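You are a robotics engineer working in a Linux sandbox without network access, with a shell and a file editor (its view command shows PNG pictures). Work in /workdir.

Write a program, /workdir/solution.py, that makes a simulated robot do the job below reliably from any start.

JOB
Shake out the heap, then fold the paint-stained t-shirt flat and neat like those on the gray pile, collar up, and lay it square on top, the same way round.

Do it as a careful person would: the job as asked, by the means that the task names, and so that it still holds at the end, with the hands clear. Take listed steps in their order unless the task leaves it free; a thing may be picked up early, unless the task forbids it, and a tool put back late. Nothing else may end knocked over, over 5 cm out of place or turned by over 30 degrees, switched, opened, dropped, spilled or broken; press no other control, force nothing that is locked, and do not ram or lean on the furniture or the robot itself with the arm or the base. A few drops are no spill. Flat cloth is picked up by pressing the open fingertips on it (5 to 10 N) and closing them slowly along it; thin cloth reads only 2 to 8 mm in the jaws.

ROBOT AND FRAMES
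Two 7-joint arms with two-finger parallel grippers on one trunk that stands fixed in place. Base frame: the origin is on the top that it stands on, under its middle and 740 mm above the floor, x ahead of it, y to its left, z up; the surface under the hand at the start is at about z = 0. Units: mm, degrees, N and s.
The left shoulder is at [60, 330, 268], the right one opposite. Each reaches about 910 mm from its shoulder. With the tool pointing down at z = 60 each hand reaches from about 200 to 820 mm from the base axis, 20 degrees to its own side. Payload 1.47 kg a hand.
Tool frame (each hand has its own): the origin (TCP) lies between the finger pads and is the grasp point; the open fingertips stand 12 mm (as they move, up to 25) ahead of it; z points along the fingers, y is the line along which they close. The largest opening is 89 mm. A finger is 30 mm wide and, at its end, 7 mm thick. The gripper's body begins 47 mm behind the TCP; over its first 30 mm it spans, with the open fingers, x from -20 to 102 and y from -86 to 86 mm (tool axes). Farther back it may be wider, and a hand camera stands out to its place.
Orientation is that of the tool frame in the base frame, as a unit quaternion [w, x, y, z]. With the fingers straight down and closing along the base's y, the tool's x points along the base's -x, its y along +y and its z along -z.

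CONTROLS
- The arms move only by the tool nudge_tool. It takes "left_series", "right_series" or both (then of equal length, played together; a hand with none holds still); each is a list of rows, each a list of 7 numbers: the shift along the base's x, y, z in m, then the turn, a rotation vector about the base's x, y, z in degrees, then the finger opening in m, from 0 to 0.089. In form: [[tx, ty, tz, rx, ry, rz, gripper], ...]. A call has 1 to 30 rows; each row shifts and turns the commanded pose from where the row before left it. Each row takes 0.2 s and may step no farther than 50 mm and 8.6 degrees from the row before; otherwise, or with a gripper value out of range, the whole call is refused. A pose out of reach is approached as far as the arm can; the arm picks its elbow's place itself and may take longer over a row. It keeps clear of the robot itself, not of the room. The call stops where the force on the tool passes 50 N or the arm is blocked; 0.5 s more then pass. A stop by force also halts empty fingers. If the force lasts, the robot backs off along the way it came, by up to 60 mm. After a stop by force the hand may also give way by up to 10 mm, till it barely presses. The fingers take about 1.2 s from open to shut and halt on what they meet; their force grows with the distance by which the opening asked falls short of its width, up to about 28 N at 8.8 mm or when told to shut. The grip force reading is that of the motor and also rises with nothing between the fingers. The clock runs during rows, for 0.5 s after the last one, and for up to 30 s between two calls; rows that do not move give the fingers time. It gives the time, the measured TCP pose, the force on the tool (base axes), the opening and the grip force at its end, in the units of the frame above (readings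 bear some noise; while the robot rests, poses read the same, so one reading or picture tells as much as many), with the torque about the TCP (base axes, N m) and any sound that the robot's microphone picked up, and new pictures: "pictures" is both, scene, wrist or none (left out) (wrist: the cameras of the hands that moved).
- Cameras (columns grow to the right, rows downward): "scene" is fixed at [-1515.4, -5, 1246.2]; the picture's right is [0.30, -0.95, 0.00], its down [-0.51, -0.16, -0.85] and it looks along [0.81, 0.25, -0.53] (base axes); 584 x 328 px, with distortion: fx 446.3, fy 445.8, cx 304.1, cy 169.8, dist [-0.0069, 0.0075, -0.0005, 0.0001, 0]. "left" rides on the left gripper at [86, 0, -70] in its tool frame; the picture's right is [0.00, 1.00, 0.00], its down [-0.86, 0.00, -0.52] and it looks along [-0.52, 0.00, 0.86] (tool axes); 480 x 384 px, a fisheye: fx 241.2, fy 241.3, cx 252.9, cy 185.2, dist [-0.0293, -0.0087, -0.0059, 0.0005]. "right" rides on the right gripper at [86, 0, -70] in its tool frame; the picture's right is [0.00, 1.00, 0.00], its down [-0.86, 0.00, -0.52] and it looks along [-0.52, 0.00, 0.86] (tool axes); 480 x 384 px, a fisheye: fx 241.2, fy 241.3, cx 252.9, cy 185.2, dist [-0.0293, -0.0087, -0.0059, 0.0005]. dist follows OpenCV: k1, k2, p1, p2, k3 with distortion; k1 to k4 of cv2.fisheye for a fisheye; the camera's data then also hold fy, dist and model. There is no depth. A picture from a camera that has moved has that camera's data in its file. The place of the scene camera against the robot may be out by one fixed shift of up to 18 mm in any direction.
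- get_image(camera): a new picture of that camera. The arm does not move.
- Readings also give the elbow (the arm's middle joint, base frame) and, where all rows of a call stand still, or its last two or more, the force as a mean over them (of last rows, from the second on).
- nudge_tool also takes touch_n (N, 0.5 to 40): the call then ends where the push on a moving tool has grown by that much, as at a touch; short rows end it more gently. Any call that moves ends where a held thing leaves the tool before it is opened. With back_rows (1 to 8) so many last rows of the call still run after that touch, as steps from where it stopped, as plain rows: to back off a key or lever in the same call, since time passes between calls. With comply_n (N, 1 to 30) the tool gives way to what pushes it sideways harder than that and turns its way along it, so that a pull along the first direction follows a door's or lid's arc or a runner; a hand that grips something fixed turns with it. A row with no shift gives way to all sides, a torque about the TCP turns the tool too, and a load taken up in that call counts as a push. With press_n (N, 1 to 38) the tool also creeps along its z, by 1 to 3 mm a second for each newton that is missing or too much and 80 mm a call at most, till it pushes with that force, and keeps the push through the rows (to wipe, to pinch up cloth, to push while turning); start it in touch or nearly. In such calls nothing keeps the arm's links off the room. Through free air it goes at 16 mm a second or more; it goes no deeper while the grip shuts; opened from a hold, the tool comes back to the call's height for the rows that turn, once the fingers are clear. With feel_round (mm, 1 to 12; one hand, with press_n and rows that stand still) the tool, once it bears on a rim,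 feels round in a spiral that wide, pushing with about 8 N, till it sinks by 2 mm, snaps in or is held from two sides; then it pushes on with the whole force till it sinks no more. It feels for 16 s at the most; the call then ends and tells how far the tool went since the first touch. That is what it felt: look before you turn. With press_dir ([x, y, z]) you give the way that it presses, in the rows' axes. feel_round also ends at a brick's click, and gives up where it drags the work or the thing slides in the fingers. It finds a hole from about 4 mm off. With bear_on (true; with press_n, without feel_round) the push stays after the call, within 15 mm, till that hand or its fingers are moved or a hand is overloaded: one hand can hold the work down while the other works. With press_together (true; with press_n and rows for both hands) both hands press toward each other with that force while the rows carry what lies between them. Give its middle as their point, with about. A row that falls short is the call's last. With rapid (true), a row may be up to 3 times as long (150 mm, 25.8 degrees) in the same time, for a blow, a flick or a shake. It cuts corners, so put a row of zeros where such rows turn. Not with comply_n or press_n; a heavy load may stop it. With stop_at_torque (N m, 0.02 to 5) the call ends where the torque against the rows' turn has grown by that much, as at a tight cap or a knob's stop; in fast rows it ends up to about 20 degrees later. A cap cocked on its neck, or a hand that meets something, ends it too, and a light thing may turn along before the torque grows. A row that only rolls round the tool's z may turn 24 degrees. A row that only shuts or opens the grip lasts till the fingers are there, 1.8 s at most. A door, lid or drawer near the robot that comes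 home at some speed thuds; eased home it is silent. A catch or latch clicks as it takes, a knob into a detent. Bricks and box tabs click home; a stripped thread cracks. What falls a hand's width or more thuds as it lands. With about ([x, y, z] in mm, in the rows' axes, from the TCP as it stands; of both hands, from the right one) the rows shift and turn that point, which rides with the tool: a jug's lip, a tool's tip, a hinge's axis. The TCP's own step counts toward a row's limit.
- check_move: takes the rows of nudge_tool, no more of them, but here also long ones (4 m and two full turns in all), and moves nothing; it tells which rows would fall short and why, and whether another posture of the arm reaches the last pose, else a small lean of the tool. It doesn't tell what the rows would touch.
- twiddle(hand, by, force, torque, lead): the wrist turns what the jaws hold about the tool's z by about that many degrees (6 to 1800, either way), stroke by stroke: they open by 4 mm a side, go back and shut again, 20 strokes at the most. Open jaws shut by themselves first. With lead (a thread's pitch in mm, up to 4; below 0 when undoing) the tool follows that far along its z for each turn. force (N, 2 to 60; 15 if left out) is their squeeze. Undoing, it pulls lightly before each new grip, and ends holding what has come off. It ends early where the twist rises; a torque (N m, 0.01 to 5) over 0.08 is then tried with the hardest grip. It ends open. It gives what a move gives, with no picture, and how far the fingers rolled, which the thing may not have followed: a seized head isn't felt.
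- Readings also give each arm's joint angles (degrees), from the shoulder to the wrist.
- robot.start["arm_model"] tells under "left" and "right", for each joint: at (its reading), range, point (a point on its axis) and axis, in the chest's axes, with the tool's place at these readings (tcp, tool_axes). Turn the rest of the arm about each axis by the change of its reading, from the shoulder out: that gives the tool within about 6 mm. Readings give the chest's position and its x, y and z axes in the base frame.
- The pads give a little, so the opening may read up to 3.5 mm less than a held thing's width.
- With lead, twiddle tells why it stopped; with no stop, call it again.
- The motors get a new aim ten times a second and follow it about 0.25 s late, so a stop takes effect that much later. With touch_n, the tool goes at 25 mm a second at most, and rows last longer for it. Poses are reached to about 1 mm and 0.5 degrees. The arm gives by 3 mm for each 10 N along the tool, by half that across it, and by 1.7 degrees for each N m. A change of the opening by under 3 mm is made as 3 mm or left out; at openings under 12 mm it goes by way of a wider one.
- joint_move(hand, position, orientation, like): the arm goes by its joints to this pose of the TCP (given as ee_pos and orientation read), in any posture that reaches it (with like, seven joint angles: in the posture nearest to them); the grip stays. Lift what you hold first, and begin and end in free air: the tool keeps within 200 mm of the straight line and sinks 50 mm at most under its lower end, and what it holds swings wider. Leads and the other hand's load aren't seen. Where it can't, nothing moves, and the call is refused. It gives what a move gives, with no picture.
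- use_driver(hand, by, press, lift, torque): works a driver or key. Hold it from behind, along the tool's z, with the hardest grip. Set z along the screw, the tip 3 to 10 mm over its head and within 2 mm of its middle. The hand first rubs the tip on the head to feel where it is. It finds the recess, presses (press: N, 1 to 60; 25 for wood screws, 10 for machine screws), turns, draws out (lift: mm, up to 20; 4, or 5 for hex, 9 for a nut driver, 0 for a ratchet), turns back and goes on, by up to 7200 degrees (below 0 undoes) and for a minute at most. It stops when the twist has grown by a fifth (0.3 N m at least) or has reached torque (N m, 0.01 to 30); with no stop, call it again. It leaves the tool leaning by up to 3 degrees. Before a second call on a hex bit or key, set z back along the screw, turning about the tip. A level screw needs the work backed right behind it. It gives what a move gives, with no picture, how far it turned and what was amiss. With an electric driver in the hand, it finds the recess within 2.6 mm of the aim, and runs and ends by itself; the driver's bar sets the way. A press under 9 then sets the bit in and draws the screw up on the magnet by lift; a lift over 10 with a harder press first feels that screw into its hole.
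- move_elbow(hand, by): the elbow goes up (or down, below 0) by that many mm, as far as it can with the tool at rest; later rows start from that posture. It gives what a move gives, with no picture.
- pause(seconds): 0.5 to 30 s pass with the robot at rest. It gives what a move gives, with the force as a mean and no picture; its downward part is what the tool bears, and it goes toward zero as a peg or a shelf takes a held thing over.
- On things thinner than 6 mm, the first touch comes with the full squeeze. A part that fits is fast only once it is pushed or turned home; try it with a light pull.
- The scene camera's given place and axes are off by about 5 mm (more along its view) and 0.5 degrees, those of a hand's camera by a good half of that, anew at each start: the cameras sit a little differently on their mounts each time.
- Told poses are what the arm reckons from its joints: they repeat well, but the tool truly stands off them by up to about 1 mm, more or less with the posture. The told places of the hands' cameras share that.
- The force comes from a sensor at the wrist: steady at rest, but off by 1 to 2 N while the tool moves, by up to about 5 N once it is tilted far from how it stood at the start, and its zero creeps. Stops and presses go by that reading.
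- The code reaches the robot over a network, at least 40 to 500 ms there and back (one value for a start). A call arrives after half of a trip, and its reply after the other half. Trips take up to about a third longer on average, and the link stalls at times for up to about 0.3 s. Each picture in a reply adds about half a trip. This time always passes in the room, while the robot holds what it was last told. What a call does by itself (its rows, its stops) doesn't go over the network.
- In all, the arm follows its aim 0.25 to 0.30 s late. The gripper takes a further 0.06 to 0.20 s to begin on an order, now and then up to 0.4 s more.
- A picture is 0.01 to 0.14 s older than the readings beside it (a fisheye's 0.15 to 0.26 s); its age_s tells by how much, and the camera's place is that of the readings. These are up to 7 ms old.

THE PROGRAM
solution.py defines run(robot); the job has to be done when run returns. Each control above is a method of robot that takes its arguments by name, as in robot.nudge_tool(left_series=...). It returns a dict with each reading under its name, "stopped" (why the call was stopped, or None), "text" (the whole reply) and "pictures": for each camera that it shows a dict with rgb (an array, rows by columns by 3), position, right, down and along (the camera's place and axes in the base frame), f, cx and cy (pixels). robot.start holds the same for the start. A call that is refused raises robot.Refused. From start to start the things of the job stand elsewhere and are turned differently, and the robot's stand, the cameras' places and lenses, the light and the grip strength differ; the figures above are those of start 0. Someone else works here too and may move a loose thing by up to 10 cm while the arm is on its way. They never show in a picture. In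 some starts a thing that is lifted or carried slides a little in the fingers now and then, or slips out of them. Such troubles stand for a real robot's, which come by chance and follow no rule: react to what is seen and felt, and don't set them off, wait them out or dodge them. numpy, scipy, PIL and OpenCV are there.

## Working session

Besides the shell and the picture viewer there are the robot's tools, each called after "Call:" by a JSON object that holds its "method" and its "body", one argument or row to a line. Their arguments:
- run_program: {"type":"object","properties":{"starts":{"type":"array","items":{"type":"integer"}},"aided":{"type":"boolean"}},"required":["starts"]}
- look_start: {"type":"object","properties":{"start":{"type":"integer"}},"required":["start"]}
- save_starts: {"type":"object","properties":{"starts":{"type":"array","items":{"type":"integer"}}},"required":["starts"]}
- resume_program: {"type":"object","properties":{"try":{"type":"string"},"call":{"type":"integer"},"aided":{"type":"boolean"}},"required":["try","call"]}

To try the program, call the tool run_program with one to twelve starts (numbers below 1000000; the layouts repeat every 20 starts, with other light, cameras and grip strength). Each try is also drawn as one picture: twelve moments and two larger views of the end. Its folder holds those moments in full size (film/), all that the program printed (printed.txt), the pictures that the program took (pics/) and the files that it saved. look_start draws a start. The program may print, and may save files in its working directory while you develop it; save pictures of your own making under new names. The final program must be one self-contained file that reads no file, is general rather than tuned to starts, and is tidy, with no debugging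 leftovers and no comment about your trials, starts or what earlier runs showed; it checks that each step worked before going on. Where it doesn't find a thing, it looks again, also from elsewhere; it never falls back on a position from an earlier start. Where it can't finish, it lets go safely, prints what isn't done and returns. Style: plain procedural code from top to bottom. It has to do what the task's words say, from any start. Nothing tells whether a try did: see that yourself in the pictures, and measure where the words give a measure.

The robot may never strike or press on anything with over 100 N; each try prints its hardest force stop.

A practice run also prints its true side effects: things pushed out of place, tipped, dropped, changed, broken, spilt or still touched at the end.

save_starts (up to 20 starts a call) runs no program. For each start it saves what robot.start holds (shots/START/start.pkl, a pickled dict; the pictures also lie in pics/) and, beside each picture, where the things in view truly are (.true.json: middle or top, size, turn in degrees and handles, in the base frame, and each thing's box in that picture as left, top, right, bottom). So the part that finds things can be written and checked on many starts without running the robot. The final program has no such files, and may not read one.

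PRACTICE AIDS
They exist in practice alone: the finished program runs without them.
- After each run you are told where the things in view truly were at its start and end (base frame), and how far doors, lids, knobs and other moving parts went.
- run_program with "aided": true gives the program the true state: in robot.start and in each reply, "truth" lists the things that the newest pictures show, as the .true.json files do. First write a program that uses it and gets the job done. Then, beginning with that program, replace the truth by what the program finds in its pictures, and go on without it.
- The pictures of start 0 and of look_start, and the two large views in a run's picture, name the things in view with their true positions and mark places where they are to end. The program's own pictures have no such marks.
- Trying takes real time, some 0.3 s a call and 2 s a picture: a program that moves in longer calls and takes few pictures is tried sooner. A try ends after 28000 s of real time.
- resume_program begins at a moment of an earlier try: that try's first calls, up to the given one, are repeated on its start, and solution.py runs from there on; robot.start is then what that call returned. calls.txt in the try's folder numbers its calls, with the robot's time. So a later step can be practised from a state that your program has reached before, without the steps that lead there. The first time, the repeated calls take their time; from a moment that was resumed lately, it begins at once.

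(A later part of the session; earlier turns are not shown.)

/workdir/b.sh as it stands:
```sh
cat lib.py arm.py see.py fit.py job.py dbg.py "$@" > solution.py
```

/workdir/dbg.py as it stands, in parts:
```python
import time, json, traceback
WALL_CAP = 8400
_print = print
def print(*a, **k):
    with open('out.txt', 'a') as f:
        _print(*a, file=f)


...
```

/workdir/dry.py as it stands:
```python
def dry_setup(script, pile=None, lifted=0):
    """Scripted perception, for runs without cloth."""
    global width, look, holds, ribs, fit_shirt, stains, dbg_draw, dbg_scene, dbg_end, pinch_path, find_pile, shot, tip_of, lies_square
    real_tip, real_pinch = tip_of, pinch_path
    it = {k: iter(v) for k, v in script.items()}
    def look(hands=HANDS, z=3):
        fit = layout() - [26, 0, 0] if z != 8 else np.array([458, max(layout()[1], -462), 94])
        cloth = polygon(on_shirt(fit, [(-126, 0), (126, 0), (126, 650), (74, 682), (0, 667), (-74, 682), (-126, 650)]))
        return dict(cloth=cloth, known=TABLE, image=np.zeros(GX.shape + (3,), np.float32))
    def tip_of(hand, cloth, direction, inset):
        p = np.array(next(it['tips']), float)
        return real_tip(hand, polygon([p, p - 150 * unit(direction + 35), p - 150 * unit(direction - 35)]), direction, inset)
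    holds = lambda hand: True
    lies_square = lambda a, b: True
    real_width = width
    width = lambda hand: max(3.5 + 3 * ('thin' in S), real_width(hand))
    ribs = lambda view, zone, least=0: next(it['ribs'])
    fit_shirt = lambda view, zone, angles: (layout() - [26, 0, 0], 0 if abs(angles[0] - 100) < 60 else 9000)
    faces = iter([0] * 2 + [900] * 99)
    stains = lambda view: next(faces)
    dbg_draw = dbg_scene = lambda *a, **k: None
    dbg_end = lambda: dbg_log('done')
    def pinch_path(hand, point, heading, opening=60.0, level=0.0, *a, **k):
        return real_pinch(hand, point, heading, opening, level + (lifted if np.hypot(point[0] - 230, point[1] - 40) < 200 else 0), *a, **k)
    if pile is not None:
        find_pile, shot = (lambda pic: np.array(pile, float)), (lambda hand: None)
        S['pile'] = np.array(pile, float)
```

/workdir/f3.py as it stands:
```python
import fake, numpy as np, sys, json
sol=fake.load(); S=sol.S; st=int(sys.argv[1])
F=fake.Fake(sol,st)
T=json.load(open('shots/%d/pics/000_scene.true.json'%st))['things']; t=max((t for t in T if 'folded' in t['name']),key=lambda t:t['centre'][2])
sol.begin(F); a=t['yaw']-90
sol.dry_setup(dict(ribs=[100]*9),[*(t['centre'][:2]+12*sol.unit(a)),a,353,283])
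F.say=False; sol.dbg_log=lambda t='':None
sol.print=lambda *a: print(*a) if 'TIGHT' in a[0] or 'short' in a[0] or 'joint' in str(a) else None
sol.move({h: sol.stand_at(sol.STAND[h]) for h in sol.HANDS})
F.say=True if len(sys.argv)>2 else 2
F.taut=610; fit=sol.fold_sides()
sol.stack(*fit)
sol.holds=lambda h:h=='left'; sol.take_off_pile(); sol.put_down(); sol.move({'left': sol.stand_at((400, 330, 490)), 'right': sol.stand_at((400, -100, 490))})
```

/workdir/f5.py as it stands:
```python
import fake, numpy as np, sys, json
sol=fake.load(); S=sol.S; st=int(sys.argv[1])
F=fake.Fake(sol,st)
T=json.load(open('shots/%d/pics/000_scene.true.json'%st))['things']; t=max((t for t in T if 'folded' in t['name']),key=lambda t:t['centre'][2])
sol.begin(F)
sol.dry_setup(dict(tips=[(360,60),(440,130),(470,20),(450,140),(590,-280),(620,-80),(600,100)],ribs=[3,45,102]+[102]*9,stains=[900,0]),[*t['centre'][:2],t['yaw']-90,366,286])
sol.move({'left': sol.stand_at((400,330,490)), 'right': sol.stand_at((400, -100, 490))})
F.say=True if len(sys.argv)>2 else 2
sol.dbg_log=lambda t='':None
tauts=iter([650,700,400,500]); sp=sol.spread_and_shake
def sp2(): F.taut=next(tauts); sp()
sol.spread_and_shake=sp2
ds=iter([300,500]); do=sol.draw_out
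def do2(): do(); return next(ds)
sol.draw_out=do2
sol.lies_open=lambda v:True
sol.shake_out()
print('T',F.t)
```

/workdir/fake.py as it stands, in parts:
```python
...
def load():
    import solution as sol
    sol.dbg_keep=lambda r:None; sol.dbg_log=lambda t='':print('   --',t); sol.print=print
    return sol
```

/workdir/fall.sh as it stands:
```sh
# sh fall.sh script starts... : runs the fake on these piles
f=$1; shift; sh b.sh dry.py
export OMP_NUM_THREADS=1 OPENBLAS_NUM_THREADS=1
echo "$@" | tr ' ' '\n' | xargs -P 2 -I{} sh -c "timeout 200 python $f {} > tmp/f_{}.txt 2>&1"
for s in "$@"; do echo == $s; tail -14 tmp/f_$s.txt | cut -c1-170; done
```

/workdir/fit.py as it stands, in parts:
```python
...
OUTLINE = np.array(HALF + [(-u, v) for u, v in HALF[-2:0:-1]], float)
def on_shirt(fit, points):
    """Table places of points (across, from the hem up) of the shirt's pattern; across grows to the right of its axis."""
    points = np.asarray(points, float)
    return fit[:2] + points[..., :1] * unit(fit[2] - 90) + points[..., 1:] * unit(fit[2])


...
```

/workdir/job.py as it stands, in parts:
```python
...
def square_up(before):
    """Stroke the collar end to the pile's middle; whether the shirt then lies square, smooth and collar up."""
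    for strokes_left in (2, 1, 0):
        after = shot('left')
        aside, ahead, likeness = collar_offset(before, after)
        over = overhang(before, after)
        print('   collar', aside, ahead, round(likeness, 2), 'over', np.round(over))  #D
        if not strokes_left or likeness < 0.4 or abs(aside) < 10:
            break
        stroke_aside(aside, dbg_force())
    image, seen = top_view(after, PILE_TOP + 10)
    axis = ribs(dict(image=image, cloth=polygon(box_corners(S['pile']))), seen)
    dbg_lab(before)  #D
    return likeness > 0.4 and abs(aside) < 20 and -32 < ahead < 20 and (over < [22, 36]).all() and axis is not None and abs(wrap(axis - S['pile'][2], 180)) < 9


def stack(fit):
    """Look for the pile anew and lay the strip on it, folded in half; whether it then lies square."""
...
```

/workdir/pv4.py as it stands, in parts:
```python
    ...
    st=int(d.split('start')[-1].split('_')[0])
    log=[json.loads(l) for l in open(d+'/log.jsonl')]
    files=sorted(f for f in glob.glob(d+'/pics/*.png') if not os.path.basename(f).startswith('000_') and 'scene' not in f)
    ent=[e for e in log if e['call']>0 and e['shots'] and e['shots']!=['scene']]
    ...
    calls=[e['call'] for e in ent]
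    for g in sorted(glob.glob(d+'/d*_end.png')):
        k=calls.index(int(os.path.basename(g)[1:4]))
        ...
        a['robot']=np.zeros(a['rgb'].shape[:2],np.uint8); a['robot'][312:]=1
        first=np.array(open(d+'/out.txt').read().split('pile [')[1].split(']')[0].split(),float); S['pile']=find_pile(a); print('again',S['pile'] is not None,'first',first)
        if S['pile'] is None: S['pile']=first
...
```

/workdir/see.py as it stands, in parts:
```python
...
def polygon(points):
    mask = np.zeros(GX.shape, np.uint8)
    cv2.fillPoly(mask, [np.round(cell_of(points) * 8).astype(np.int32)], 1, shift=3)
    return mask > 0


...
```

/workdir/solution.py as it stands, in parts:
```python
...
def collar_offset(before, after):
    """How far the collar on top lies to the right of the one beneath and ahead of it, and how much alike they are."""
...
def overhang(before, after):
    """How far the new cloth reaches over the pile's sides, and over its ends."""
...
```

```bash
cd /workdir && python - <<'E'
s=open('dry.py').read()
s=s.replace("tip_of, lies_square","tip_of, collar_offset, overhang, top_view").replace("    lies_square = lambda a, b: True\n","    offs = iter([28, -14, 3, 25, -20, 0, 0, 0])\n    collar_offset = lambda a, b: (next(offs), -8, 0.6)\n    overhang = lambda a, b: np.zeros(2)\n    top_view = lambda a, z=0: (None, None)\n")
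s=s.replace("(-126, 0), (126, 0), (126, 650)","(-132, 0), (132, 0), (132, 650)").replace("(-126, 650)","(-132, 650)")
open('dry.py','w').write(s)
s=open('f3.py').read()
s=s.replace("sol.stack(*fit)","print('square',sol.stack(fit))").replace("F.taut=610","F.taut=645").replace("or 'joint' in str(a)","or 'joint' in str(a) or 'unwind' in a[0]").replace("sol.print=lambda *a: print(*a) if 'TIGHT' in a[0] or 'short' in a[0]","sol.print=lambda *a,**k: print(*a) if 'TIGHT' in str(a[0]) or 'short' in str(a[0])").replace("in a[0] else","in str(a[0]) else")
open('f3.py','w').write(s)
s=open('f5.py').read()
s=s.replace("tips=[(360,60),(440,130),(470,20),(450,140),(590,-280),(620,-80),(600,100)],ribs=[3,45,102]+[102]*9","tips=[(360,60),(440,130),(470,20),(450,140),(600,50),(580,-100),(590,-280),(620,-80),(600,150)],ribs=[None,None,3,45,15]+[102]*9")
s=s.replace("tauts=iter([650,700,400,500])","fe=iter([400]+[600]*4+[400]+[600]*99); sol.far_end=lambda v:next(fe)\ntauts=iter([650,450,650,700,400,500])").replace("sol.lies_open=lambda v:True","lo=iter([False,True]); sol.lies_open=lambda v:next(lo)")
open('f5.py','w').write(s)
E
sed -i 's/tail -14/tail -30/' fall.sh; sh fall.sh f3.py 2 13 10 8 12 0 19 15; sh fall.sh f5.py 2 10
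```

```text
== 2
   unwind right [-27.95878016 -26.56689779  24.79980178  98.41097287  11.77041556
  93.71101992  -2.35406858]
   swivel right -9 [-35.  32.] joint j1 -12
   unwind right [-27.4187599  -26.4586768   24.48864413  98.42231869  11.54737595
  93.659868    -2.15085722]
   swivel right -9 [-35.  32.] joint j1 -12
   unwind left [ 61.23652548 -14.68930053 -22.4696033   89.74517849 -13.06701561
  94.23717537  36.89439689]
   unwind right [-27.3700061  -26.44900143  24.46047297  98.42332917  11.52729971
  93.6553127   -2.13256427]
   swivel right -9 [-35.  32.] joint j1 -12
   unwind right [-27.36572438 -26.44815245  24.45799827  98.4234178   11.52553702
  93.65491314  -2.13095814]
   swivel right -9 [-35.  32.] joint j1 -12
   unwind right [-27.36534928 -26.44807808  24.45778147  98.42342557  11.5253826
  93.65487814  -2.13081744]
   swivel right -9 [-35.  32.] joint j1 -12
   unwind right [-27.36531643 -26.44807157  24.45776248  98.42342625  11.52536908
  93.65487507  -2.13080512]
   swivel right -9 [-35.  32.] joint j1 -12
   unwind right [-27.36531355 -26.448071    24.45776081  98.42342631  11.52536789
  93.6548748   -2.13080404]
   swivel right -9 [-35.  32.] joint j1 -12
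Traceback (most recent call last):
  File "/workdir/f3.py", line 11, in <module>
    F.taut=645; fit=sol.fold_sides()
                    ~~~~~~~~~~~~~~^^
  File "/workdir/solution.py", line 986, in fold_sides
    raise Trouble('the sides do not fold straight')
solution.Trouble: the sides do not fold straight
== 13
   unwind right [-25.68856891 -26.10525411  23.49619912  98.43302929  10.83342945
  93.49989967  -1.48509703]
   swivel right -9 [-35.  32.] joint j1 -12
   unwind right [-27.21784464 -26.39883262  24.38801843  98.40234226  11.45682674
  93.63641842  -2.05318317]
   swivel right -9 [-35.  32.] joint j1 -12
   unwind left [ 65.52637069 -15.10971998 -25.68014144  89.60303358 -14.18214467
  94.5309504   37.77731549]
   unwind right [-27.33869455 -26.42268293  24.45795936  98.39982372  11.50649758
  93.6476308   -2.09843716]
   swivel right -9 [-35.  32.] joint j1 -12
   unwind right [-27.34913755 -26.42474842  24.46399941  98.39960543  11.51079263
  93.64860266  -2.10235022]
   swivel right -9 [-35.  32.] joint j1 -12
   unwind right [-27.35004557 -26.42492805  24.46452456  98.39958645  11.51116611
  93.64868719  -2.10269047]
   swivel right -9 [-35.  32.] joint j1 -12
   unwind right [-27.35012456 -26.42494367  24.46457025  98.3995848   11.5111986
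  93.64869454  -2.10272007]
   swivel right -9 [-35.  32.] joint j1 -12
   unwind right [-27.35013143 -26.42494503  24.46457422  98.39958465  11.51120143
  93.64869518  -2.10272265]
   swivel right -9 [-35.  32.] joint j1 -12
Traceback (most recent call last):
  File "/workdir/f3.py", line 11, in <module>
    F.taut=645; fit=sol.fold_sides()
                    ~~~~~~~~~~~~~~^^
  File "/workdir/solution.py", line 986, in fold_sides
    raise Trouble('the sides do not fold straight')
solution.Trouble: the sides do not fold straight
== 10
   swivel right -7 [-16.  30.] joint j1 -8
   unwind right [-21.20684315 -25.3513268   20.81093986  98.53218596   9.06131536
  93.16116766   0.1150942 ]
   swivel right -7 [-16.  30.] joint j1 -8
   unwind right [-21.16657565 -25.34491501  20.78644549  98.53281212   9.04568591
  93.15839759   0.12935537]
   swivel right -7 [-16.  30.] joint j1 -8
   unwind left [ 68.61278708 -15.47077232 -27.90796752  89.51018498 -15.0701665
  94.79659299  38.50019747]
   unwind right [-21.16478131 -25.34462952  20.78535385  98.53284      9.04498958
  93.15827429   0.12999075]
   swivel right -7 [-16.  30.] joint j1 -8
   unwind right [-21.16470154 -25.34461683  20.78530532  98.53284123   9.04495863
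  93.15826881   0.13001899]
   swivel right -7 [-16.  30.] joint j1 -8
   unwind right [-21.16469799 -25.34461626  20.78530316  98.53284129   9.04495725
  93.15826857   0.13002025]
   swivel right -7 [-16.  30.] joint j1 -8
   unwind left [ 57.83018596 -14.27709965 -19.89745842  89.66957494 -12.22250847
  94.11057374  36.19913314]
   unwind right [-21.16469784 -25.34461624  20.78530306  98.53284129   9.04495719
  93.15826856   0.1300203 ]
   swivel right -7 [-16.  30.] joint j1 -8
Traceback (most recent call last):
  File "/workdir/f3.py", line 11, in <module>
    F.taut=645; fit=sol.fold_sides()
                    ~~~~~~~~~~~~~~^^
  File "/workdir/solution.py", line 986, in fold_sides
    raise Trouble('the sides do not fold straight')
solution.Trouble: the sides do not fold straight
== 8
   unwind right [-20.59416038 -25.26103519  20.42237594  98.54709128   8.8199543
  93.12198265   0.33373495]
   swivel right -7 [-16.  30.] joint j1 -8
   unwind right [-21.16596294 -25.3510787   20.77079998  98.5383586    9.0413384
  93.16076646   0.13162836]
   swivel right -7 [-16.  30.] joint j1 -8
   unwind right [-21.19068039 -25.35501484  20.78582985  98.5379752    9.05093326
  93.16246938   0.1228695 ]
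   swivel right -7 [-16.  30.] joint j1 -8
   unwind right [-21.19178583 -25.35519096  20.78650198  98.53795804   9.05136242
  93.16254559   0.12247773]
   swivel right -7 [-16.  30.] joint j1 -8
   unwind right [-21.19183535 -25.35519885  20.78653208  98.53795727   9.05138164
  93.162549     0.12246019]
   swivel right -7 [-16.  30.] joint j1 -8
   unwind left [ 65.24568211 -15.05876708 -25.4322339   89.60846877 -14.14101472
  94.53751748  37.76274324]
   unwind right [-21.19183756 -25.35519921  20.78653343  98.53795724   9.0513825
  93.16254915   0.1224594 ]
   swivel right -7 [-16.  30.] joint j1 -8
   unwind right [-21.19183766 -25.35519922  20.78653349  98.53795724   9.05138254
  93.16254916   0.12245937]
   swivel right -7 [-16.  30.] joint j1 -8
Traceback (most recent call last):
  File "/workdir/f3.py", line 11, in <module>
    F.taut=645; fit=sol.fold_sides()
                    ~~~~~~~~~~~~~~^^
  File "/workdir/solution.py", line 986, in fold_sides
    raise Trouble('the sides do not fold straight')
solution.Trouble: the sides do not fold straight
== 12
   unwind right [-26.40515734 -26.24170017  23.9094168   98.42454108  11.12125419
  93.56303924  -1.75958073]
   swivel right -9 [-35.  32.] joint j1 -12
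   unwind right [-27.29179047 -26.41431362  24.42461042  98.40659432  11.48417997
  93.64360884  -2.09022247]
   swivel right -9 [-35.  32.] joint j1 -12
   unwind right [-27.3641051  -26.42861929  24.46644236  98.40509768  11.51392335
  93.65032893  -2.1173166 ]
   swivel right -9 [-35.  32.] joint j1 -12
   unwind right [-27.37039367 -26.42986496  24.47007876  98.40496729  11.51651089
  93.65091438  -2.11967365]
   swivel right -9 [-35.  32.] joint j1 -12
   unwind left [-15.77468391 -17.70781408  36.19229716  89.8953717    6.24867627
  93.13513919  21.10122735]
   unwind right [-27.37094256 -26.4299737   24.47039615  98.40495591  11.51673675
  93.65096549  -2.11987939]
   swivel right -9 [-35.  32.] joint j1 -12
   unwind right [-27.37099049 -26.42998319  24.47042386  98.40495492  11.51675647
  93.65096996  -2.11989735]
   swivel right -9 [-35.  32.] joint j1 -12
   unwind right [-27.37099467 -26.42998402  24.47042628  98.40495483  11.5167582
  93.65097035  -2.11989892]
   swivel right -9 [-35.  32.] joint j1 -12
Traceback (most recent call last):
  File "/workdir/f3.py", line 11, in <module>
    F.taut=645; fit=sol.fold_sides()
                    ~~~~~~~~~~~~~~^^
  File "/workdir/solution.py", line 986, in fold_sides
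    raise Trouble('the sides do not fold straight')
solution.Trouble: the sides do not fold straight
== 0
   swivel right -7 [-16.  30.] joint j1 -8
   unwind left [ 59.32056025 -14.46778751 -21.0062257   89.73708618 -12.60803829
  94.16116526  36.52432865]
   unwind right [-2.12381171e+01 -2.53772987e+01  2.08103458e+01  9.85758869e+01
  9.07696664e+00  9.31398454e+01  9.12243619e-02]
   swivel right -7 [-16.  30.] joint j1 -8
   unwind right [-21.19212832 -25.36995579  20.78238449  98.57659025   9.05910134
  93.1366731    0.10753218]
   swivel right -7 [-16.  30.] joint j1 -8
   unwind right [-21.19005539 -25.36962511  20.78112392  98.57662191   9.05829623
  93.13653029   0.10826711]
   swivel right -7 [-16.  30.] joint j1 -8
   unwind right [-21.18996221 -25.36961025  20.78106725  98.57662334   9.05826004
  93.13652387   0.10830014]
   swivel right -7 [-16.  30.] joint j1 -8
   unwind left [ 65.94000464 -15.18111066 -25.9367337   89.64007501 -14.34524531
  94.57501433  37.92961906]
   unwind right [-21.18995802 -25.36960958  20.78106471  98.5766234    9.05825842
  93.13652358   0.10830163]
   swivel right -7 [-16.  30.] joint j1 -8
   unwind right [-21.18995783 -25.36960955  20.78106459  98.5766234    9.05825834
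  93.13652357   0.10830169]
   swivel right -7 [-16.  30.] joint j1 -8
Traceback (most recent call last):
  File "/workdir/f3.py", line 11, in <module>
    F.taut=645; fit=sol.fold_sides()
                    ~~~~~~~~~~~~~~^^
  File "/workdir/solution.py", line 986, in fold_sides
    raise Trouble('the sides do not fold straight')
solution.Trouble: the sides do not fold straight
== 19
   unwind left [ 68.24283337 -15.41941528 -27.63930509  89.54175444 -14.95611345
  94.74964871  38.40784963]
   unwind right [-26.82454557 -26.33503143  24.15820067  98.4443417   11.30635101
  93.59401591  -1.91620275]
   swivel right -9 [-35.  32.] joint j1 -12
   unwind right [-27.31314572 -26.43084038  24.44147084  98.43425119  11.5068416
  93.63894432  -2.09889134]
   swivel right -9 [-35.  32.] joint j1 -12
   unwind right [-27.35331198 -26.4387863   24.46469977  98.43341159  11.52336719
  93.64268354  -2.11394852]
   swivel right -9 [-35.  32.] joint j1 -12
   unwind right [-27.35681329 -26.43947945  24.46672422  98.43333832  11.52480805
  93.64300981  -2.11526134]
   swivel right -9 [-35.  32.] joint j1 -12
   unwind right [-27.35711912 -26.43954     24.46690105  98.43333192  11.52493391
  93.64303832  -2.11537602]
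   swivel right -9 [-35.  32.] joint j1 -12
   unwind right [-27.35714584 -26.43954529  24.4669165   98.43333136  11.52494491
  93.64304081  -2.11538604]
   swivel right -9 [-35.  32.] joint j1 -12
   unwind right [-27.35714818 -26.43954575  24.46691785  98.43333132  11.52494587
  93.64304103  -2.11538691]
   swivel right -9 [-35.  32.] joint j1 -12
Traceback (most recent call last):
  File "/workdir/f3.py", line 11, in <module>
    F.taut=645; fit=sol.fold_sides()
                    ~~~~~~~~~~~~~~^^
  File "/workdir/solution.py", line 986, in fold_sides
    raise Trouble('the sides do not fold straight')
solution.Trouble: the sides do not fold straight
== 15
   unwind right [-21.1322077  -25.35199555  20.751292    98.55107198   9.03141885
  93.14953137   0.14061704]
   swivel right -7 [-16.  30.] joint j1 -8
   unwind right [-21.16628901 -25.35741753  20.77202612  98.550546     9.04464444
  93.15187384   0.12854619]
   swivel right -7 [-16.  30.] joint j1 -8
   unwind left [ 56.78087073 -14.21545504 -19.08661289  89.72690815 -11.95899316
  94.03185216  35.99214254]
   unwind right [-21.16780427 -25.35765875  20.77294785  98.55052259   9.04523255
  93.15197809   0.12800943]
   swivel right -7 [-16.  30.] joint j1 -8
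   unwind right [-21.16787178 -25.3576695   20.77298891  98.55052155   9.04525875
  93.15198273   0.12798552]
   swivel right -7 [-16.  30.] joint j1 -8
   unwind right [-21.16787478 -25.35766997  20.77299074  98.5505215    9.04525991
  93.15198294   0.12798445]
   swivel right -7 [-16.  30.] joint j1 -8
   unwind left [ 109.77682613   47.03406588 -130.00371519   86.67264728   42.29140716
  108.70305803   -6.84512324]
   unwind right [-21.16787492 -25.35767     20.77299082  98.5505215    9.04525997
  93.15198295   0.12798441]
   swivel left 19 [  0. 120.] joint j1 1
   swivel right -7 [-16.  30.] joint j1 -8
Traceback (most recent call last):
  File "/workdir/f3.py", line 11, in <module>
    F.taut=645; fit=sol.fold_sides()
                    ~~~~~~~~~~~~~~^^
  File "/workdir/solution.py", line 986, in fold_sides
    raise Trouble('the sides do not fold straight')
solution.Trouble: the sides do not fold straight
== 2
t=3.5 rows=14 l [398, 330, 502] miss=0 v=11 r [398, -100, 502] miss=0 v=14 (6, 6) arms=147 wall=71 mast=249 base=201 cramp=419 j7=39 
   drawn 634.0
   drawn 634.0
   swivel right -4 [ 2. 29.] joint j1 -1
   turn left 0 665 far 400
   turn left 0 520 far 600
   turn right -50 655 far 600
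   unwind right [-16.04810844 -12.2383393   39.4999573   85.82215698   4.95404772
  91.92082179  14.27595609] [ 3.78770613 -9.86690307 23.8657205  85.85854045  0.34504489 91.72641316
 17.78086234]
   turn left 0 727 far 600
   unwind left [ 73.53806282  -2.23458837 -28.83114754  81.92797063  -5.14499222
  80.74794736  29.5048682 ] [19.16401103 -2.13976872 23.64041298 81.95601459 -2.64652836 80.62504779
 27.91904868]
T 177.90000000000003
== 10
t=3.5 rows=14 l [398, 330, 502] miss=0 v=12 r [398, -100, 502] miss=0 v=14 (6, 6) arms=168 wall=43 mast=259 base=192 cramp=417 j7=48 
   unwind right [ 21.28371418 -14.09264268  13.68179335  88.30402676  -3.52526052
  95.50043673  34.18778103] [  2.41024413 -15.93491699  27.69080785  88.29233684   1.39493235
  95.42788293  30.10929854]
   drawn 666.0
   drawn 666.0
   swivel right -4 [ 2. 28.] joint j1 0
   turn left 0 665 far 400
   turn left 0 520 far 600
   unwind left [ 75.33743123  -2.23682285 -30.57003817  81.86242303  -5.23089048
  80.78697665  29.56404952] [19.14175312 -2.09598471 23.67268621 81.88469823 -2.67226157 80.66014367
 27.9372455 ]
   turn right -50 655 far 600
   swivel right 6 [ 2. 29.] joint j1 2
   turn left 0 727 far 600
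T 180.50000000000006
```

```bash
cd /workdir && python - <<'E'
s=open('dry.py').read()
s=s.replace("        return dict(cloth=cloth,","        if z != 8: cloth = polygon(on_shirt(fit, OUTLINE))\n        return dict(cloth=cloth,")
open('dry.py','w').write(s)
s=open('f3.py').read()
s=s.replace(" or 'unwind' in str(a[0])","").replace(" or 'unwind' in a[0]","")
open('f3.py','w').write(s)
E
sh fall.sh f3.py 2 13 10 8 12 0 19 15 7 3
```

```text
== 2
t=28.6 rows=16 l [428, 130, 492] miss=0 v=11 r [428, -270, 492] miss=0 v=14 (5, 5) arms=215 wall=4 mast=115 base=102 cramp=238 j7=81   <<<<
   swivel right -7 [ 5. 29.] joint j1 0
   short 0.0
t=70.7 rows=13 l [489, 10, 449] miss=0 v=9 r [377, -109, 450] miss=0 v=12 (4, 6) arms=-8 wall=61 mast=217 base=155 cramp=273 j7=93   <<<<
t=74.6 rows=16 l [232, 392, 443] miss=0 v=6 r [254, 219, 441] miss=0 v=4 (4, 6) arms=8 wall=71 mast=215 base=152 cramp=441 j7=62   <<<<
square False
== 13
   swivel right -5 [ 1. 22.] joint j1 -5
t=30.1 rows=16 l [428, 130, 492] miss=0 v=12 r [428, -270, 492] miss=0 v=14 (5, 5) arms=215 wall=4 mast=108 base=102 cramp=236 j7=84   <<<<
   short 0.0
t=69.2 rows=13 l [489, 10, 449] miss=0 v=9 r [377, -109, 450] miss=0 v=11 (4, 6) arms=-8 wall=58 mast=215 base=155 cramp=273 j7=93   <<<<
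t=72.9 rows=15 l [254, 401, 443] miss=0 v=7 r [289, 232, 441] miss=0 v=4 (4, 6) arms=7 wall=70 mast=211 base=171 cramp=448 j7=57   <<<<
square False
== 10
   swivel right -5 [ 9. 28.] joint j1 -7
   swivel right -6 [ 9. 30.] joint j1 -3
   short 76.0
t=71.3 rows=13 l [491, 43, 450] miss=0 v=8 r [377, -77, 450] miss=0 v=11 (4, 6) arms=-2 wall=64 mast=234 base=173 cramp=290 j7=97   <<<<
square False
== 8
   swivel right -17 [ 9. 47.] joint j1 2
   short 0.0
t=68.3 rows=13 l [491, 43, 450] miss=0 v=7 r [377, -77, 450] miss=0 v=12 (4, 6) arms=-2 wall=66 mast=232 base=173 cramp=290 j7=97   <<<<
square False
== 12
   swivel right -5 [-3. 21.] joint j1 -3
t=30.1 rows=16 l [428, 130, 492] miss=0 v=11 r [428, -270, 492] miss=0 v=14 (5, 5) arms=215 wall=4 mast=132 base=79 cramp=236 j7=85   <<<<
   short 0.0
t=69.2 rows=13 l [489, 10, 449] miss=0 v=8 r [377, -109, 450] miss=0 v=10 (4, 6) arms=-8 wall=54 mast=239 base=155 cramp=273 j7=91   <<<<
square False
== 0
   swivel right -5 [10. 28.] joint j1 -1
   swivel right -6 [ 9. 30.] joint j1 -3
   short 0.0
t=69.8 rows=13 l [491, 43, 450] miss=0 v=8 r [377, -77, 450] miss=0 v=12 (4, 6) arms=-2 wall=64 mast=225 base=173 cramp=290 j7=98   <<<<
square False
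== 19
   swivel right -6 [ 9. 29.] joint j1 0
t=30.1 rows=16 l [428, 130, 492] miss=0 v=12 r [428, -270, 492] miss=0 v=14 (5, 5) arms=215 wall=4 mast=129 base=99 cramp=235 j7=81   <<<<
   swivel right -7 [ 6. 29.] joint j1 0
   short 0.0
t=74.1 rows=13 l [489, 10, 449] miss=0 v=8 r [377, -109, 450] miss=0 v=12 (4, 6) arms=-8 wall=61 mast=230 base=155 cramp=273 j7=91   <<<<
t=78.0 rows=16 l [223, 421, 443] miss=0 v=6 r [246, 248, 441] miss=0 v=4 (4, 6) arms=8 wall=71 mast=201 base=155 cramp=440 j7=73   <<<<
square False
== 15
   swivel right -6 [ 8. 30.] joint j1 -2
   swivel right -5 [ 9. 27.] joint j1 -1
   short 38.0
t=71.3 rows=13 l [491, 43, 450] miss=0 v=7 r [377, -77, 450] miss=0 v=10 (4, 6) arms=-2 wall=59 mast=239 base=173 cramp=290 j7=97   <<<<
square False
== 7
   swivel right -17 [ 6. 39.] joint j1 1
   short 32.0
t=68.5 rows=13 l [491, 37, 450] miss=0 v=7 r [376, -84, 450] miss=0 v=11 (4, 6) arms=-5 wall=60 mast=237 base=169 cramp=287 j7=96   <<<<
square False
== 3
   swivel right -6 [ 4. 26.] joint j1 -7
   swivel right -6 [ 8. 29.] joint j1 -2
   short 30.0
t=70.0 rows=13 l [490, 31, 450] miss=0 v=8 r [377, -88, 450] miss=0 v=12 (4, 6) arms=-6 wall=62 mast=230 base=167 cramp=285 j7=95   <<<<
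t=74.1 rows=17 l [228, 460, 443] miss=0 v=6 r [279, 292, 439] miss=0 v=5 (4, 6) arms=7 wall=77 mast=208 base=176 cramp=450 j7=58   <<<<
square False
```

```bash
cd /workdir && sh b.sh && cat > pv5.py <<'E'
import sys, glob, json, os, numpy as np, cv2, vis, solution as sol
S=sol.S; sol.dbg_draw=lambda *a,**k:None
for d in sys.argv[1:]:
    log=[json.loads(l) for l in open(d+'/log.jsonl')]
    files=sorted(f for f in glob.glob(d+'/pics/*.png') if not os.path.basename(f).startswith('000_') and 'scene' not in f)
    ent=[e for e in log if e['call']>0 and e['shots'] and e['shots']!=['scene']]
    if len(files)>len(ent)+1: files=files[len(files)-len(ent):]
    calls=[e['call'] for e in ent]
    for g in sorted(glob.glob(d+'/d*_end.png')):
        k=calls.index(int(os.path.basename(g)[1:4]))
        a,b=vis.load(files[k-1]),vis.load(files[k])
        for p in a,b: p['robot']=np.zeros(a['rgb'].shape[:2],np.uint8); p['robot'][312:]=1
        S['pile']=np.array(open(d+'/out.txt').read().split('pile [')[1].split(']')[0].split(),float)
        print(d,sol.collar_offset(a,b),sol.overhang(a,b).round(),sol.collar_offset(a,a))
E
python pv5.py runs/025_start{64,65,70,75,77} runs/023_start{28,30}; rm -f out.txt; sed -n '/^def run/,/^$/p' solution.py | head -30
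```

```text
runs/025_start64 (-26.0, -14.0, 0.564138650894165) [15. 20.] (0.0, 2.0, 0.9793779253959656)
runs/025_start65 (-4.0, -26.0, 0.6356219053268433) [ 5. 31.] (0.0, 2.0, 0.9816004037857056)
runs/025_start70 (-8.0, -20.0, 0.7002593874931335) [27. 27.] (0.0, 2.0, 0.9820201396942139)
runs/025_start75 (-30.0, -16.0, 0.6873787045478821) [18. 23.] (0.0, 2.0, 0.9834689497947693)
runs/025_start77 (8.0, -28.0, 0.6564404964447021) [29. 27.] (0.0, 2.0, 0.9793290495872498)
runs/023_start28 (-12.0, -20.0, 0.702459990978241) [28. 27.] (0.0, 2.0, 0.979843258857727)
runs/023_start30 (18.0, -16.0, 0.7079002857208252) [29. 19.] (0.0, 2.0, 0.9837578535079956)
def run(robot):
    begin(robot)
    for attempts_left in range(9, -1, -1):
        try:
            first_look()
            shake_out()
            if stack(fold_sides()) and dbg_once():
                return
            print('The shirt does not lie square on the pile.')
            if not attempts_left or S['reply']['t'] > PATIENCE:
                break
            take_off_pile()
        except (Trouble, robot.Refused) as trouble:
            print('A step failed:', trouble)
            dbg_scene()  #D
        put_down()
        if S['reply']['t'] > PATIENCE:
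            break
    print('Not done: the shirt is not folded neatly on the pile.')

def run(robot):
    try:
        job_run(robot)
    except Enough:
        print('TIME CAP')
    except Exception:
        print(traceback.format_exc())
    _print(open('out.txt').read()[-300:])
```

```bash
cd /workdir && sed -i 's/WALL_CAP = 8400/WALL_CAP = 8700/' dbg.py && sed -i 's/return likeness > 0.4 and abs(aside) < 20/return 0.4 < likeness < 0.92 and abs(aside) < 20/' job.py && sh b.sh && python -c "import solution" && cp job.py old/job_026.py && cp arm.py old/arm_026.py
```

```text
(no output)
```

Call:
{"method": "run_program", "body": {
  "starts": [80,81,82,83,88,89,90,91,92,93,95,99],
  "aided": true
}}

```text
start 80: the program ran to its end; ended at 505 s after 220 calls; force stops 0; side effects: sh tee is still touched; picture: runs/026_start80/film.png
truly, at the start (base frame, mm): paint-stained t-shirt middle [230.0, 40.0, 40.0], its own corners (two of the hem, then the upper outer ends) [[167.0, -87.0, 2.0], [223.0, 41.0, 1.0], [291.0, -59.0, 2.0], [146.0, -16.0, 1.0]], the middle of its top edge [267.0, 177.0, 2.0], 13% lying open; folded gray t-shirt middle [423.0, 487.0, 38.0], turned 80.0 degrees
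truly, at the end (base frame, mm): paint-stained t-shirt middle [376.0, -52.0, 6.0], its own corners (two of the hem, then the upper outer ends) [[373.0, -419.0, 6.0], [587.0, -379.0, 13.0], [638.0, 173.0, 1.0], [390.0, 134.0, 8.0]], the middle of its top edge [258.0, 238.0, 2.0], 70% lying open; folded gray t-shirt middle [423.0, 487.0, 38.0], turned 80.0 degrees; shirt board middle [422.0, 490.0, 5.0], turned 80.0 degrees; folded gray t-shirt middle [427.0, 489.0, 19.0], turned 79.0 degrees
 F=[-0.7, 0.7, 0.5]
gap 637 pull 1.6 #217 t=497.1 wall=8617 | l [600, 258, 620] w=3.4 ff=28 F=[0.2, -1.6, -0.5] | r [600, -379, 620] w=3.4 ff=28 F=[-0.8, 1.1, 0.4]
   truth #219 [[614, -387, 540], [607, -382, 314], [583, 142, 158], [635, 148, 421], [604, 280, 515]] open 0.12 top 635.0 down
TIME CAP

start 81: the program ran to its end; ended at 459 s after 206 calls; force stops 0; side effects: sh tee is still touched; picture: runs/026_start81/film.png
truly, at the start (base frame, mm): paint-stained t-shirt middle [230.0, 40.0, 40.0], its own corners (two of the hem, then the upper outer ends) [[289.0, -88.0, 2.0], [225.0, 35.0, 1.0], [346.0, 25.0, 2.0], [221.0, -61.0, 1.0]], the middle of its top edge [147.0, 155.0, 2.0], 13% lying open; folded gray t-shirt middle [412.0, 409.0, 38.0], turned 93.0 degrees; folded gray t-shirt middle [415.0, 412.0, 19.0], turned 92.0 degrees; shirt board middle [410.0, 413.0, 5.0], turned 93.0 degrees
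truly, at the end (base frame, mm): paint-stained t-shirt middle [333.0, -83.0, 23.0], its own corners (two of the hem, then the upper outer ends) [[457.0, -74.0, 7.0], [327.0, -369.0, 145.0], [541.0, -208.0, 1.0], [313.0, 260.0, 12.0]], the middle of its top edge [376.0, 122.0, 3.0], 35% lying open
 -368, 674], [633, -229, 276], [587, 249, 680], [611, 130, 393]] open 0.15 top 699.0 down
   swivel right -3 [ 9. 28.] joint j1 0
   truth #204 [[460, -72, 7], [328, -368, 235], [536, -209, 1], [291, 248, 249], [387, 137, 2]] open 0.3 top 271.0 up
   ribs 42 40
   turn left 0 646 far 520.0
TIME CAP

start 82: the program ran to its end; ended at 495 s after 234 calls; force stops 0; side effects: none; picture: runs/026_start82/film.png
truly, at the start (base frame, mm): paint-stained t-shirt middle [230.0, 40.0, 40.0], its own corners (two of the hem, then the upper outer ends) [[118.0, 126.0, 2.0], [232.0, 47.0, 1.0], [121.0, -1.0, 2.0], [191.0, 134.0, 1.0]], the middle of its top edge [357.0, -23.0, 2.0], 13% lying open; folded gray t-shirt middle [413.0, 336.0, 38.0], turned 98.0 degrees; folded gray t-shirt middle [415.0, 340.0, 19.0], turned 97.0 degrees; shirt board middle [411.0, 339.0, 5.0], turned 98.0 degrees
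truly, at the end (base frame, mm): paint-stained t-shirt middle [385.0, -112.0, 6.0], its own corners (two of the hem, then the upper outer ends) [[351.0, -453.0, 5.0], [564.0, -457.0, 12.0], [661.0, 102.0, 4.0], [396.0, 86.0, 9.0]], the middle of its top edge [282.0, 165.0, 2.0], 66% lying open
620] w=6.5 ff=20 F=[-0.2, 1.4, -1.7]
   truth #232 [[624, -412, 535], [610, -414, 291], [577, 109, 166], [623, 142, 440], [600, 250, 517]] open 0.1 top 639.0 down
laid #233 t=490.7 wall=8691 | l [192, 138, 12] w=4.2 ff=28 F=[0.2, 0.4, 0.5] | r [262, -437, 12] w=6.1 ff=18 F=[0.5, -0.3, 1.3]
TIME CAP

start 83: the program ran to its end; ended at 437 s after 193 calls; force stops 0; side effects: sh tee is still touched; picture: runs/026_start83/film.png
truly, at the start (base frame, mm): paint-stained t-shirt middle [230.0, 40.0, 40.0], its own corners (two of the hem, then the upper outer ends) [[90.0, 62.0, 2.0], [228.0, 47.0, 1.0], [153.0, -48.0, 2.0], [151.0, 104.0, 1.0]], the middle of its top edge [371.0, 46.0, 2.0], 13% lying open; folded gray t-shirt middle [413.0, 452.0, 38.0], turned 110.0 degrees; folded gray t-shirt middle [414.0, 456.0, 19.0], turned 109.0 degrees
truly, at the end (base frame, mm): paint-stained t-shirt middle [325.0, -49.0, 23.0], its own corners (two of the hem, then the upper outer ends) [[464.0, -65.0, 6.0], [344.0, -376.0, 147.0], [543.0, -163.0, 9.0], [317.0, 283.0, 72.0]], the middle of its top edge [384.0, 158.0, 2.0], 38% lying open
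704.0 down
   truth #188 [[459, -68, 6], [344, -376, 239], [546, -167, 1], [300, 358, 229], [390, 164, 2]] open 0.32 top 264.0 up
   ribs 46 58
   turn left 0 723 far 506.0
   truth #191 [[458, -67, 6], [344, -376, 147], [548, -166, 1], [318, 283, 72], [384, 158, 2]] open 0.39 top 172.0 up
TIME CAP

start 88: the program ran to its end; ended at 514 s after 232 calls; force stops 0; side effects: sh tee is still touched; picture: runs/026_start88/film.png
truly, at the start (base frame, mm): paint-stained t-shirt middle [230.0, 40.0, 40.0], its own corners (two of the hem, then the upper outer ends) [[98.0, 90.0, 2.0], [230.0, 47.0, 1.0], [137.0, -30.0, 2.0], [166.0, 118.0, 1.0]], the middle of its top edge [370.0, 16.0, 2.0], 13% lying open; folded gray t-shirt middle [402.0, 485.0, 38.0], turned 71.0 degrees; folded gray t-shirt middle [406.0, 487.0, 19.0], turned 70.0 degrees; shirt board middle [401.0, 489.0, 5.0], turned 71.0 degrees
truly, at the end (base frame, mm): paint-stained t-shirt middle [386.0, -55.0, 5.0], its own corners (two of the hem, then the upper outer ends) [[395.0, -421.0, 8.0], [593.0, -386.0, 4.0], [622.0, 180.0, 3.0], [410.0, 129.0, 22.0]], the middle of its top edge [285.0, 238.0, 2.0], 67% lying open; folded gray t-shirt middle [403.0, 486.0, 38.0], turned 71.0 degrees; folded gray t-shirt middle [406.0, 487.0, 19.0], turned 70.0 degrees; shirt board middle [401.0, 489.0, 5.0], turned 71.0 degrees
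.3, 4.6] | r [299, -433, 12] w=3.9 ff=28 F=[0.2, 2.1, 0.2]
   truth #229 [[372, -426, 7], [618, -376, 3], [640, 171, 1], [393, 128, 9], [260, 236, 2]] open 0.73 top 26.0 up
   ribs 100 645
   flat fit [ 389. -418.  100.] 0.0 stains 1104.0 layout [ 412. -430.  101.]
   hem top -5.0 659 -5.0
TIME CAP

start 89: the program ran to its end; ended at 529 s after 265 calls; force stops 0; side effects: sh tee is still touched; picture: runs/026_start89/film.png
truly, at the start (base frame, mm): paint-stained t-shirt middle [230.0, 40.0, 40.0], its own corners (two of the hem, then the upper outer ends) [[211.0, 180.0, 2.0], [236.0, 43.0, 1.0], [124.0, 89.0, 2.0], [269.0, 134.0, 1.0]], the middle of its top edge [275.0, -94.0, 2.0], 13% lying open; folded gray t-shirt middle [463.0, 458.0, 38.0], turned 93.0 degrees; folded gray t-shirt middle [465.0, 461.0, 19.0], turned 92.0 degrees; shirt board middle [461.0, 461.0, 5.0], turned 93.0 degrees
truly, at the end (base frame, mm): paint-stained t-shirt middle [477.0, -132.0, 66.0], its own corners (two of the hem, then the upper outer ends) [[340.0, -351.0, 249.0], [228.0, -10.0, 325.0], [564.0, 50.0, 6.0], [699.0, -371.0, -57.0]], the middle of its top edge [695.0, 2.0, -40.0], 54% lying open
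680] w=4.9 ff=20 F=[0.4, 1.8, -0.7]
   truth #263 [[587, -360, 700], [591, 14, 684], [545, -25, 165], [596, -427, 137], [606, -157, 49]] open 0.09 top 701.0 up
laid #264 t=528.5 wall=8698 | l [232, -3, 318] w=2.9 ff=20 F=[0.5, -1.2, -1.4] | r [340, -364, 225] w=4.3 ff=20 F=[0.0, 1.1, -0.4]
TIME CAP

start 90: the program ran to its end; ended at 502 s after 220 calls; force stops 0; side effects: sh tee is still touched; picture: runs/026_start90/film.png
truly, at the start (base frame, mm): paint-stained t-shirt middle [230.0, 40.0, 40.0], its own corners (two of the hem, then the upper outer ends) [[94.0, 0.0, 2.0], [226.0, 46.0, 1.0], [198.0, -72.0, 2.0], [131.0, 64.0, 1.0]], the middle of its top edge [356.0, 106.0, 2.0], 13% lying open; folded gray t-shirt middle [429.0, 507.0, 38.0], turned 106.0 degrees; folded gray t-shirt middle [431.0, 511.0, 19.0], turned 105.0 degrees; shirt board middle [426.0, 510.0, 5.0], turned 106.0 degrees
truly, at the end (base frame, mm): paint-stained t-shirt middle [452.0, 64.0, 54.0], its own corners (two of the hem, then the upper outer ends) [[416.0, -194.0, 2.0], [401.0, -192.0, 12.0], [481.0, 240.0, 1.0], [440.0, 197.0, 160.0]], the middle of its top edge [393.0, 189.0, 59.0], 19% lying open; folded gray t-shirt middle [430.0, 506.0, 38.0], turned 106.0 degrees; folded gray t-shirt middle [431.0, 510.0, 19.0], turned 105.0 degrees; shirt board middle [426.0, 510.0, 5.0], turned 106.0 degrees
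70, 151]] open 0.18 top 285.0 up
   ribs 0 0
   turn right 0 628 far 372.0
   truth #217 [[413, -193, 2], [400, -187, 9], [481, 243, 1], [441, 198, 159], [390, 195, 60]] open 0.2 top 197.0 down
   unwind right [-27.5 -15.   47.2  85.9   9.   92.5  11. ]
[ 5.  -9.9 22.8 86.2  0.2 91.3 17.7]
TIME CAP

start 91: the program ran to its end; ended at 481 s after 247 calls; force stops 0; side effects: sh tee is still touched; picture: runs/026_start91/film.png
truly, at the start (base frame, mm): paint-stained t-shirt middle [230.0, 40.0, 40.0], its own corners (two of the hem, then the upper outer ends) [[371.0, 24.0, 2.0], [232.0, 33.0, 1.0], [303.0, 131.0, 2.0], [311.0, -20.0, 1.0]], the middle of its top edge [89.0, 29.0, 2.0], 13% lying open; folded gray t-shirt middle [414.0, 498.0, 38.0], turned 80.0 degrees; folded gray t-shirt middle [418.0, 501.0, 19.0], turned 79.0 degrees; shirt board middle [413.0, 502.0, 5.0], turned 80.0 degrees
truly, at the end (base frame, mm): paint-stained t-shirt middle [410.0, -241.0, 32.0], its own corners (two of the hem, then the upper outer ends) [[438.0, -204.0, 2.0], [412.0, -115.0, 2.0], [385.0, -8.0, 3.0], [367.0, -218.0, 26.0]], the middle of its top edge [351.0, -154.0, 2.0], 18% lying open
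9.6]
   truth #236 [[330, -160, 2], [321, -114, 1], [302, -130, 38], [357, -141, 28], [260, -118, 2]] open 0.14 top 125.0 up
pile [426. 497.  -9. 354. 281.]
   shut #244 t=469.8 wall=8502 | l [514, -98, 0] w=7.7 ff=21 F=[-0.9, -2.9, 10.1] | r [500, -350, 620] w=88.8 ff=0 F=[-0.3, 0.5, 0.3]
TIME CAP

start 92: the program ran to its end; ended at 514 s after 251 calls; force stops 1, the hardest at 50 N; side effects: sh tee is still touched; picture: runs/026_start92/film.png
truly, at the start (base frame, mm): paint-stained t-shirt middle [230.0, 40.0, 40.0], its own corners (two of the hem, then the upper outer ends) [[176.0, -91.0, 2.0], [223.0, 40.0, 1.0], [298.0, -55.0, 2.0], [150.0, -22.0, 1.0]], the middle of its top edge [258.0, 179.0, 2.0], 13% lying open; folded gray t-shirt middle [428.0, 362.0, 38.0], turned 87.0 degrees; folded gray t-shirt middle [431.0, 365.0, 19.0], turned 86.0 degrees; shirt board middle [426.0, 366.0, 5.0], turned 87.0 degrees
truly, at the end (base frame, mm): paint-stained t-shirt middle [271.0, -224.0, 40.0], its own corners (two of the hem, then the upper outer ends) [[424.0, -243.0, 2.0], [266.0, -399.0, 132.0], [201.0, -22.0, 1.0], [299.0, -420.0, 138.0]], the middle of its top edge [327.0, -147.0, 2.0], 23% lying open
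10], [299, -414, 214], [281, -89, 170]] open 0.18 top 340.0 down
   ribs 128 59
   turn left 0 447 far 492.0
   truth #250 [[424, -243, 2], [266, -398, 132], [201, -22, 1], [299, -420, 138], [327, -147, 2]] open 0.23 top 167.0 down
   unwind left [ 63.6  -1.8 -19.5  81.5  -4.5  80.9  29. ]
TIME CAP

start 93: the program ran to its end; ended at 474 s after 229 calls; force stops 0; side effects: sh tee is still touched; picture: runs/026_start93/film.png
truly, at the start (base frame, mm): paint-stained t-shirt middle [230.0, 40.0, 40.0], its own corners (two of the hem, then the upper outer ends) [[365.0, -1.0, 2.0], [230.0, 33.0, 1.0], [318.0, 116.0, 2.0], [299.0, -34.0, 1.0]], the middle of its top edge [89.0, 55.0, 2.0], 13% lying open; folded gray t-shirt middle [440.0, 365.0, 38.0], turned 104.0 degrees; folded gray t-shirt middle [442.0, 369.0, 19.0], turned 103.0 degrees; shirt board middle [438.0, 368.0, 5.0], turned 104.0 degrees
truly, at the end (base frame, mm): paint-stained t-shirt middle [466.0, -108.0, 31.0], its own corners (two of the hem, then the upper outer ends) [[607.0, 143.0, 14.0], [483.0, 266.0, 53.0], [575.0, -123.0, 9.0], [508.0, -369.0, 2.0]], the middle of its top edge [436.0, -381.0, 83.0], 28% lying open; folded gray t-shirt middle [440.0, 365.0, 38.0], turned 104.0 degrees; folded gray t-shirt middle [442.0, 369.0, 19.0], turned 103.0 degrees; shirt board middle [438.0, 368.0, 5.0], turned 104.0 degrees
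int j1 -2
   truth #224 [[442, 162, 5], [274, 279, 237], [379, -111, 9], [364, -352, 2], [314, -366, 175]] open 0.18 top 267.0 up
   ribs 57 7
   turn left 30 651 far 442.0
   truth #228 [[611, 145, 8], [482, 267, 54], [575, -122, 9], [508, -369, 2], [437, -382, 83]] open 0.29 top 179.0 up
TIME CAP

start 95: the program ran to its end; ended at 522 s after 258 calls; force stops 0; side effects: sh tee is still touched; picture: runs/026_start95/film.png
truly, at the start (base frame, mm): paint-stained t-shirt middle [230.0, 40.0, 40.0], its own corners (two of the hem, then the upper outer ends) [[309.0, -77.0, 2.0], [226.0, 34.0, 1.0], [347.0, 43.0, 2.0], [237.0, -61.0, 1.0]], the middle of its top edge [130.0, 141.0, 2.0], 13% lying open; folded gray t-shirt middle [437.0, 470.0, 38.0], turned 102.0 degrees; folded gray t-shirt middle [439.0, 473.0, 19.0], turned 101.0 degrees; shirt board middle [435.0, 473.0, 5.0], turned 101.0 degrees
truly, at the end (base frame, mm): paint-stained t-shirt middle [427.0, 148.0, 414.0], its own corners (two of the hem, then the upper outer ends) [[358.0, 75.0, 307.0], [476.0, 154.0, 72.0], [474.0, 109.0, 122.0], [420.0, 148.0, 815.0]], the middle of its top edge [338.0, 163.0, 449.0], 8% lying open
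-350, 620] w=88.8 ff=0 F=[0.4, 0.2, 0.7]
   truth #255 [[455, -12, 17], [381, -176, 40], [430, -160, 14], [504, -13, 1], [374, -85, 14]] open 0.22 top 91.0 up
   shut #257 t=517.7 wall=8640 | l [380, 460, 490] w=88.8 ff=0 F=[-0.2, -0.2, -0.5] | r [516, -16, 0] w=6.4 ff=9 F=[0.4, -1.0, 4.5]
TIME CAP

start 99: the program ran to its end; ended at 480 s after 230 calls; force stops 0; side effects: sh tee is still touched; picture: runs/026_start99/film.png
truly, at the start (base frame, mm): paint-stained t-shirt middle [230.0, 40.0, 40.0], its own corners (two of the hem, then the upper outer ends) [[103.0, -22.0, 2.0], [225.0, 45.0, 1.0], [217.0, -76.0, 2.0], [129.0, 47.0, 1.0]], the middle of its top edge [343.0, 125.0, 2.0], 13% lying open; folded gray t-shirt middle [405.0, 369.0, 38.0], turned 99.0 degrees; folded gray t-shirt middle [407.0, 372.0, 19.0], turned 98.0 degrees; shirt board middle [403.0, 372.0, 5.0], turned 98.0 degrees
truly, at the end (base frame, mm): paint-stained t-shirt middle [473.0, 24.0, 33.0], its own corners (two of the hem, then the upper outer ends) [[379.0, -361.0, 2.0], [622.0, -107.0, 17.0], [555.0, 239.0, 4.0], [635.0, -54.0, 1.0]], the middle of its top edge [459.0, 235.0, 25.0], 28% lying open; folded gray t-shirt middle [404.0, 369.0, 38.0], turned 99.0 degrees; folded gray t-shirt middle [407.0, 373.0, 19.0], turned 98.0 degrees; shirt board middle [403.0, 372.0, 5.0], turned 98.0 degrees
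 703.0 up
   truth #224 [[350, -357, 248], [456, -125, 10], [355, 251, 50], [439, -35, 5], [267, 250, 82]] open 0.19 top 260.0 up
   ribs 46 10
   turn right 0 602 far 446.0
   truth #228 [[379, -361, 2], [635, -129, 14], [555, 239, 5], [624, -35, 4], [453, 236, 26]] open 0.29 top 171.0 up
TIME CAP
```

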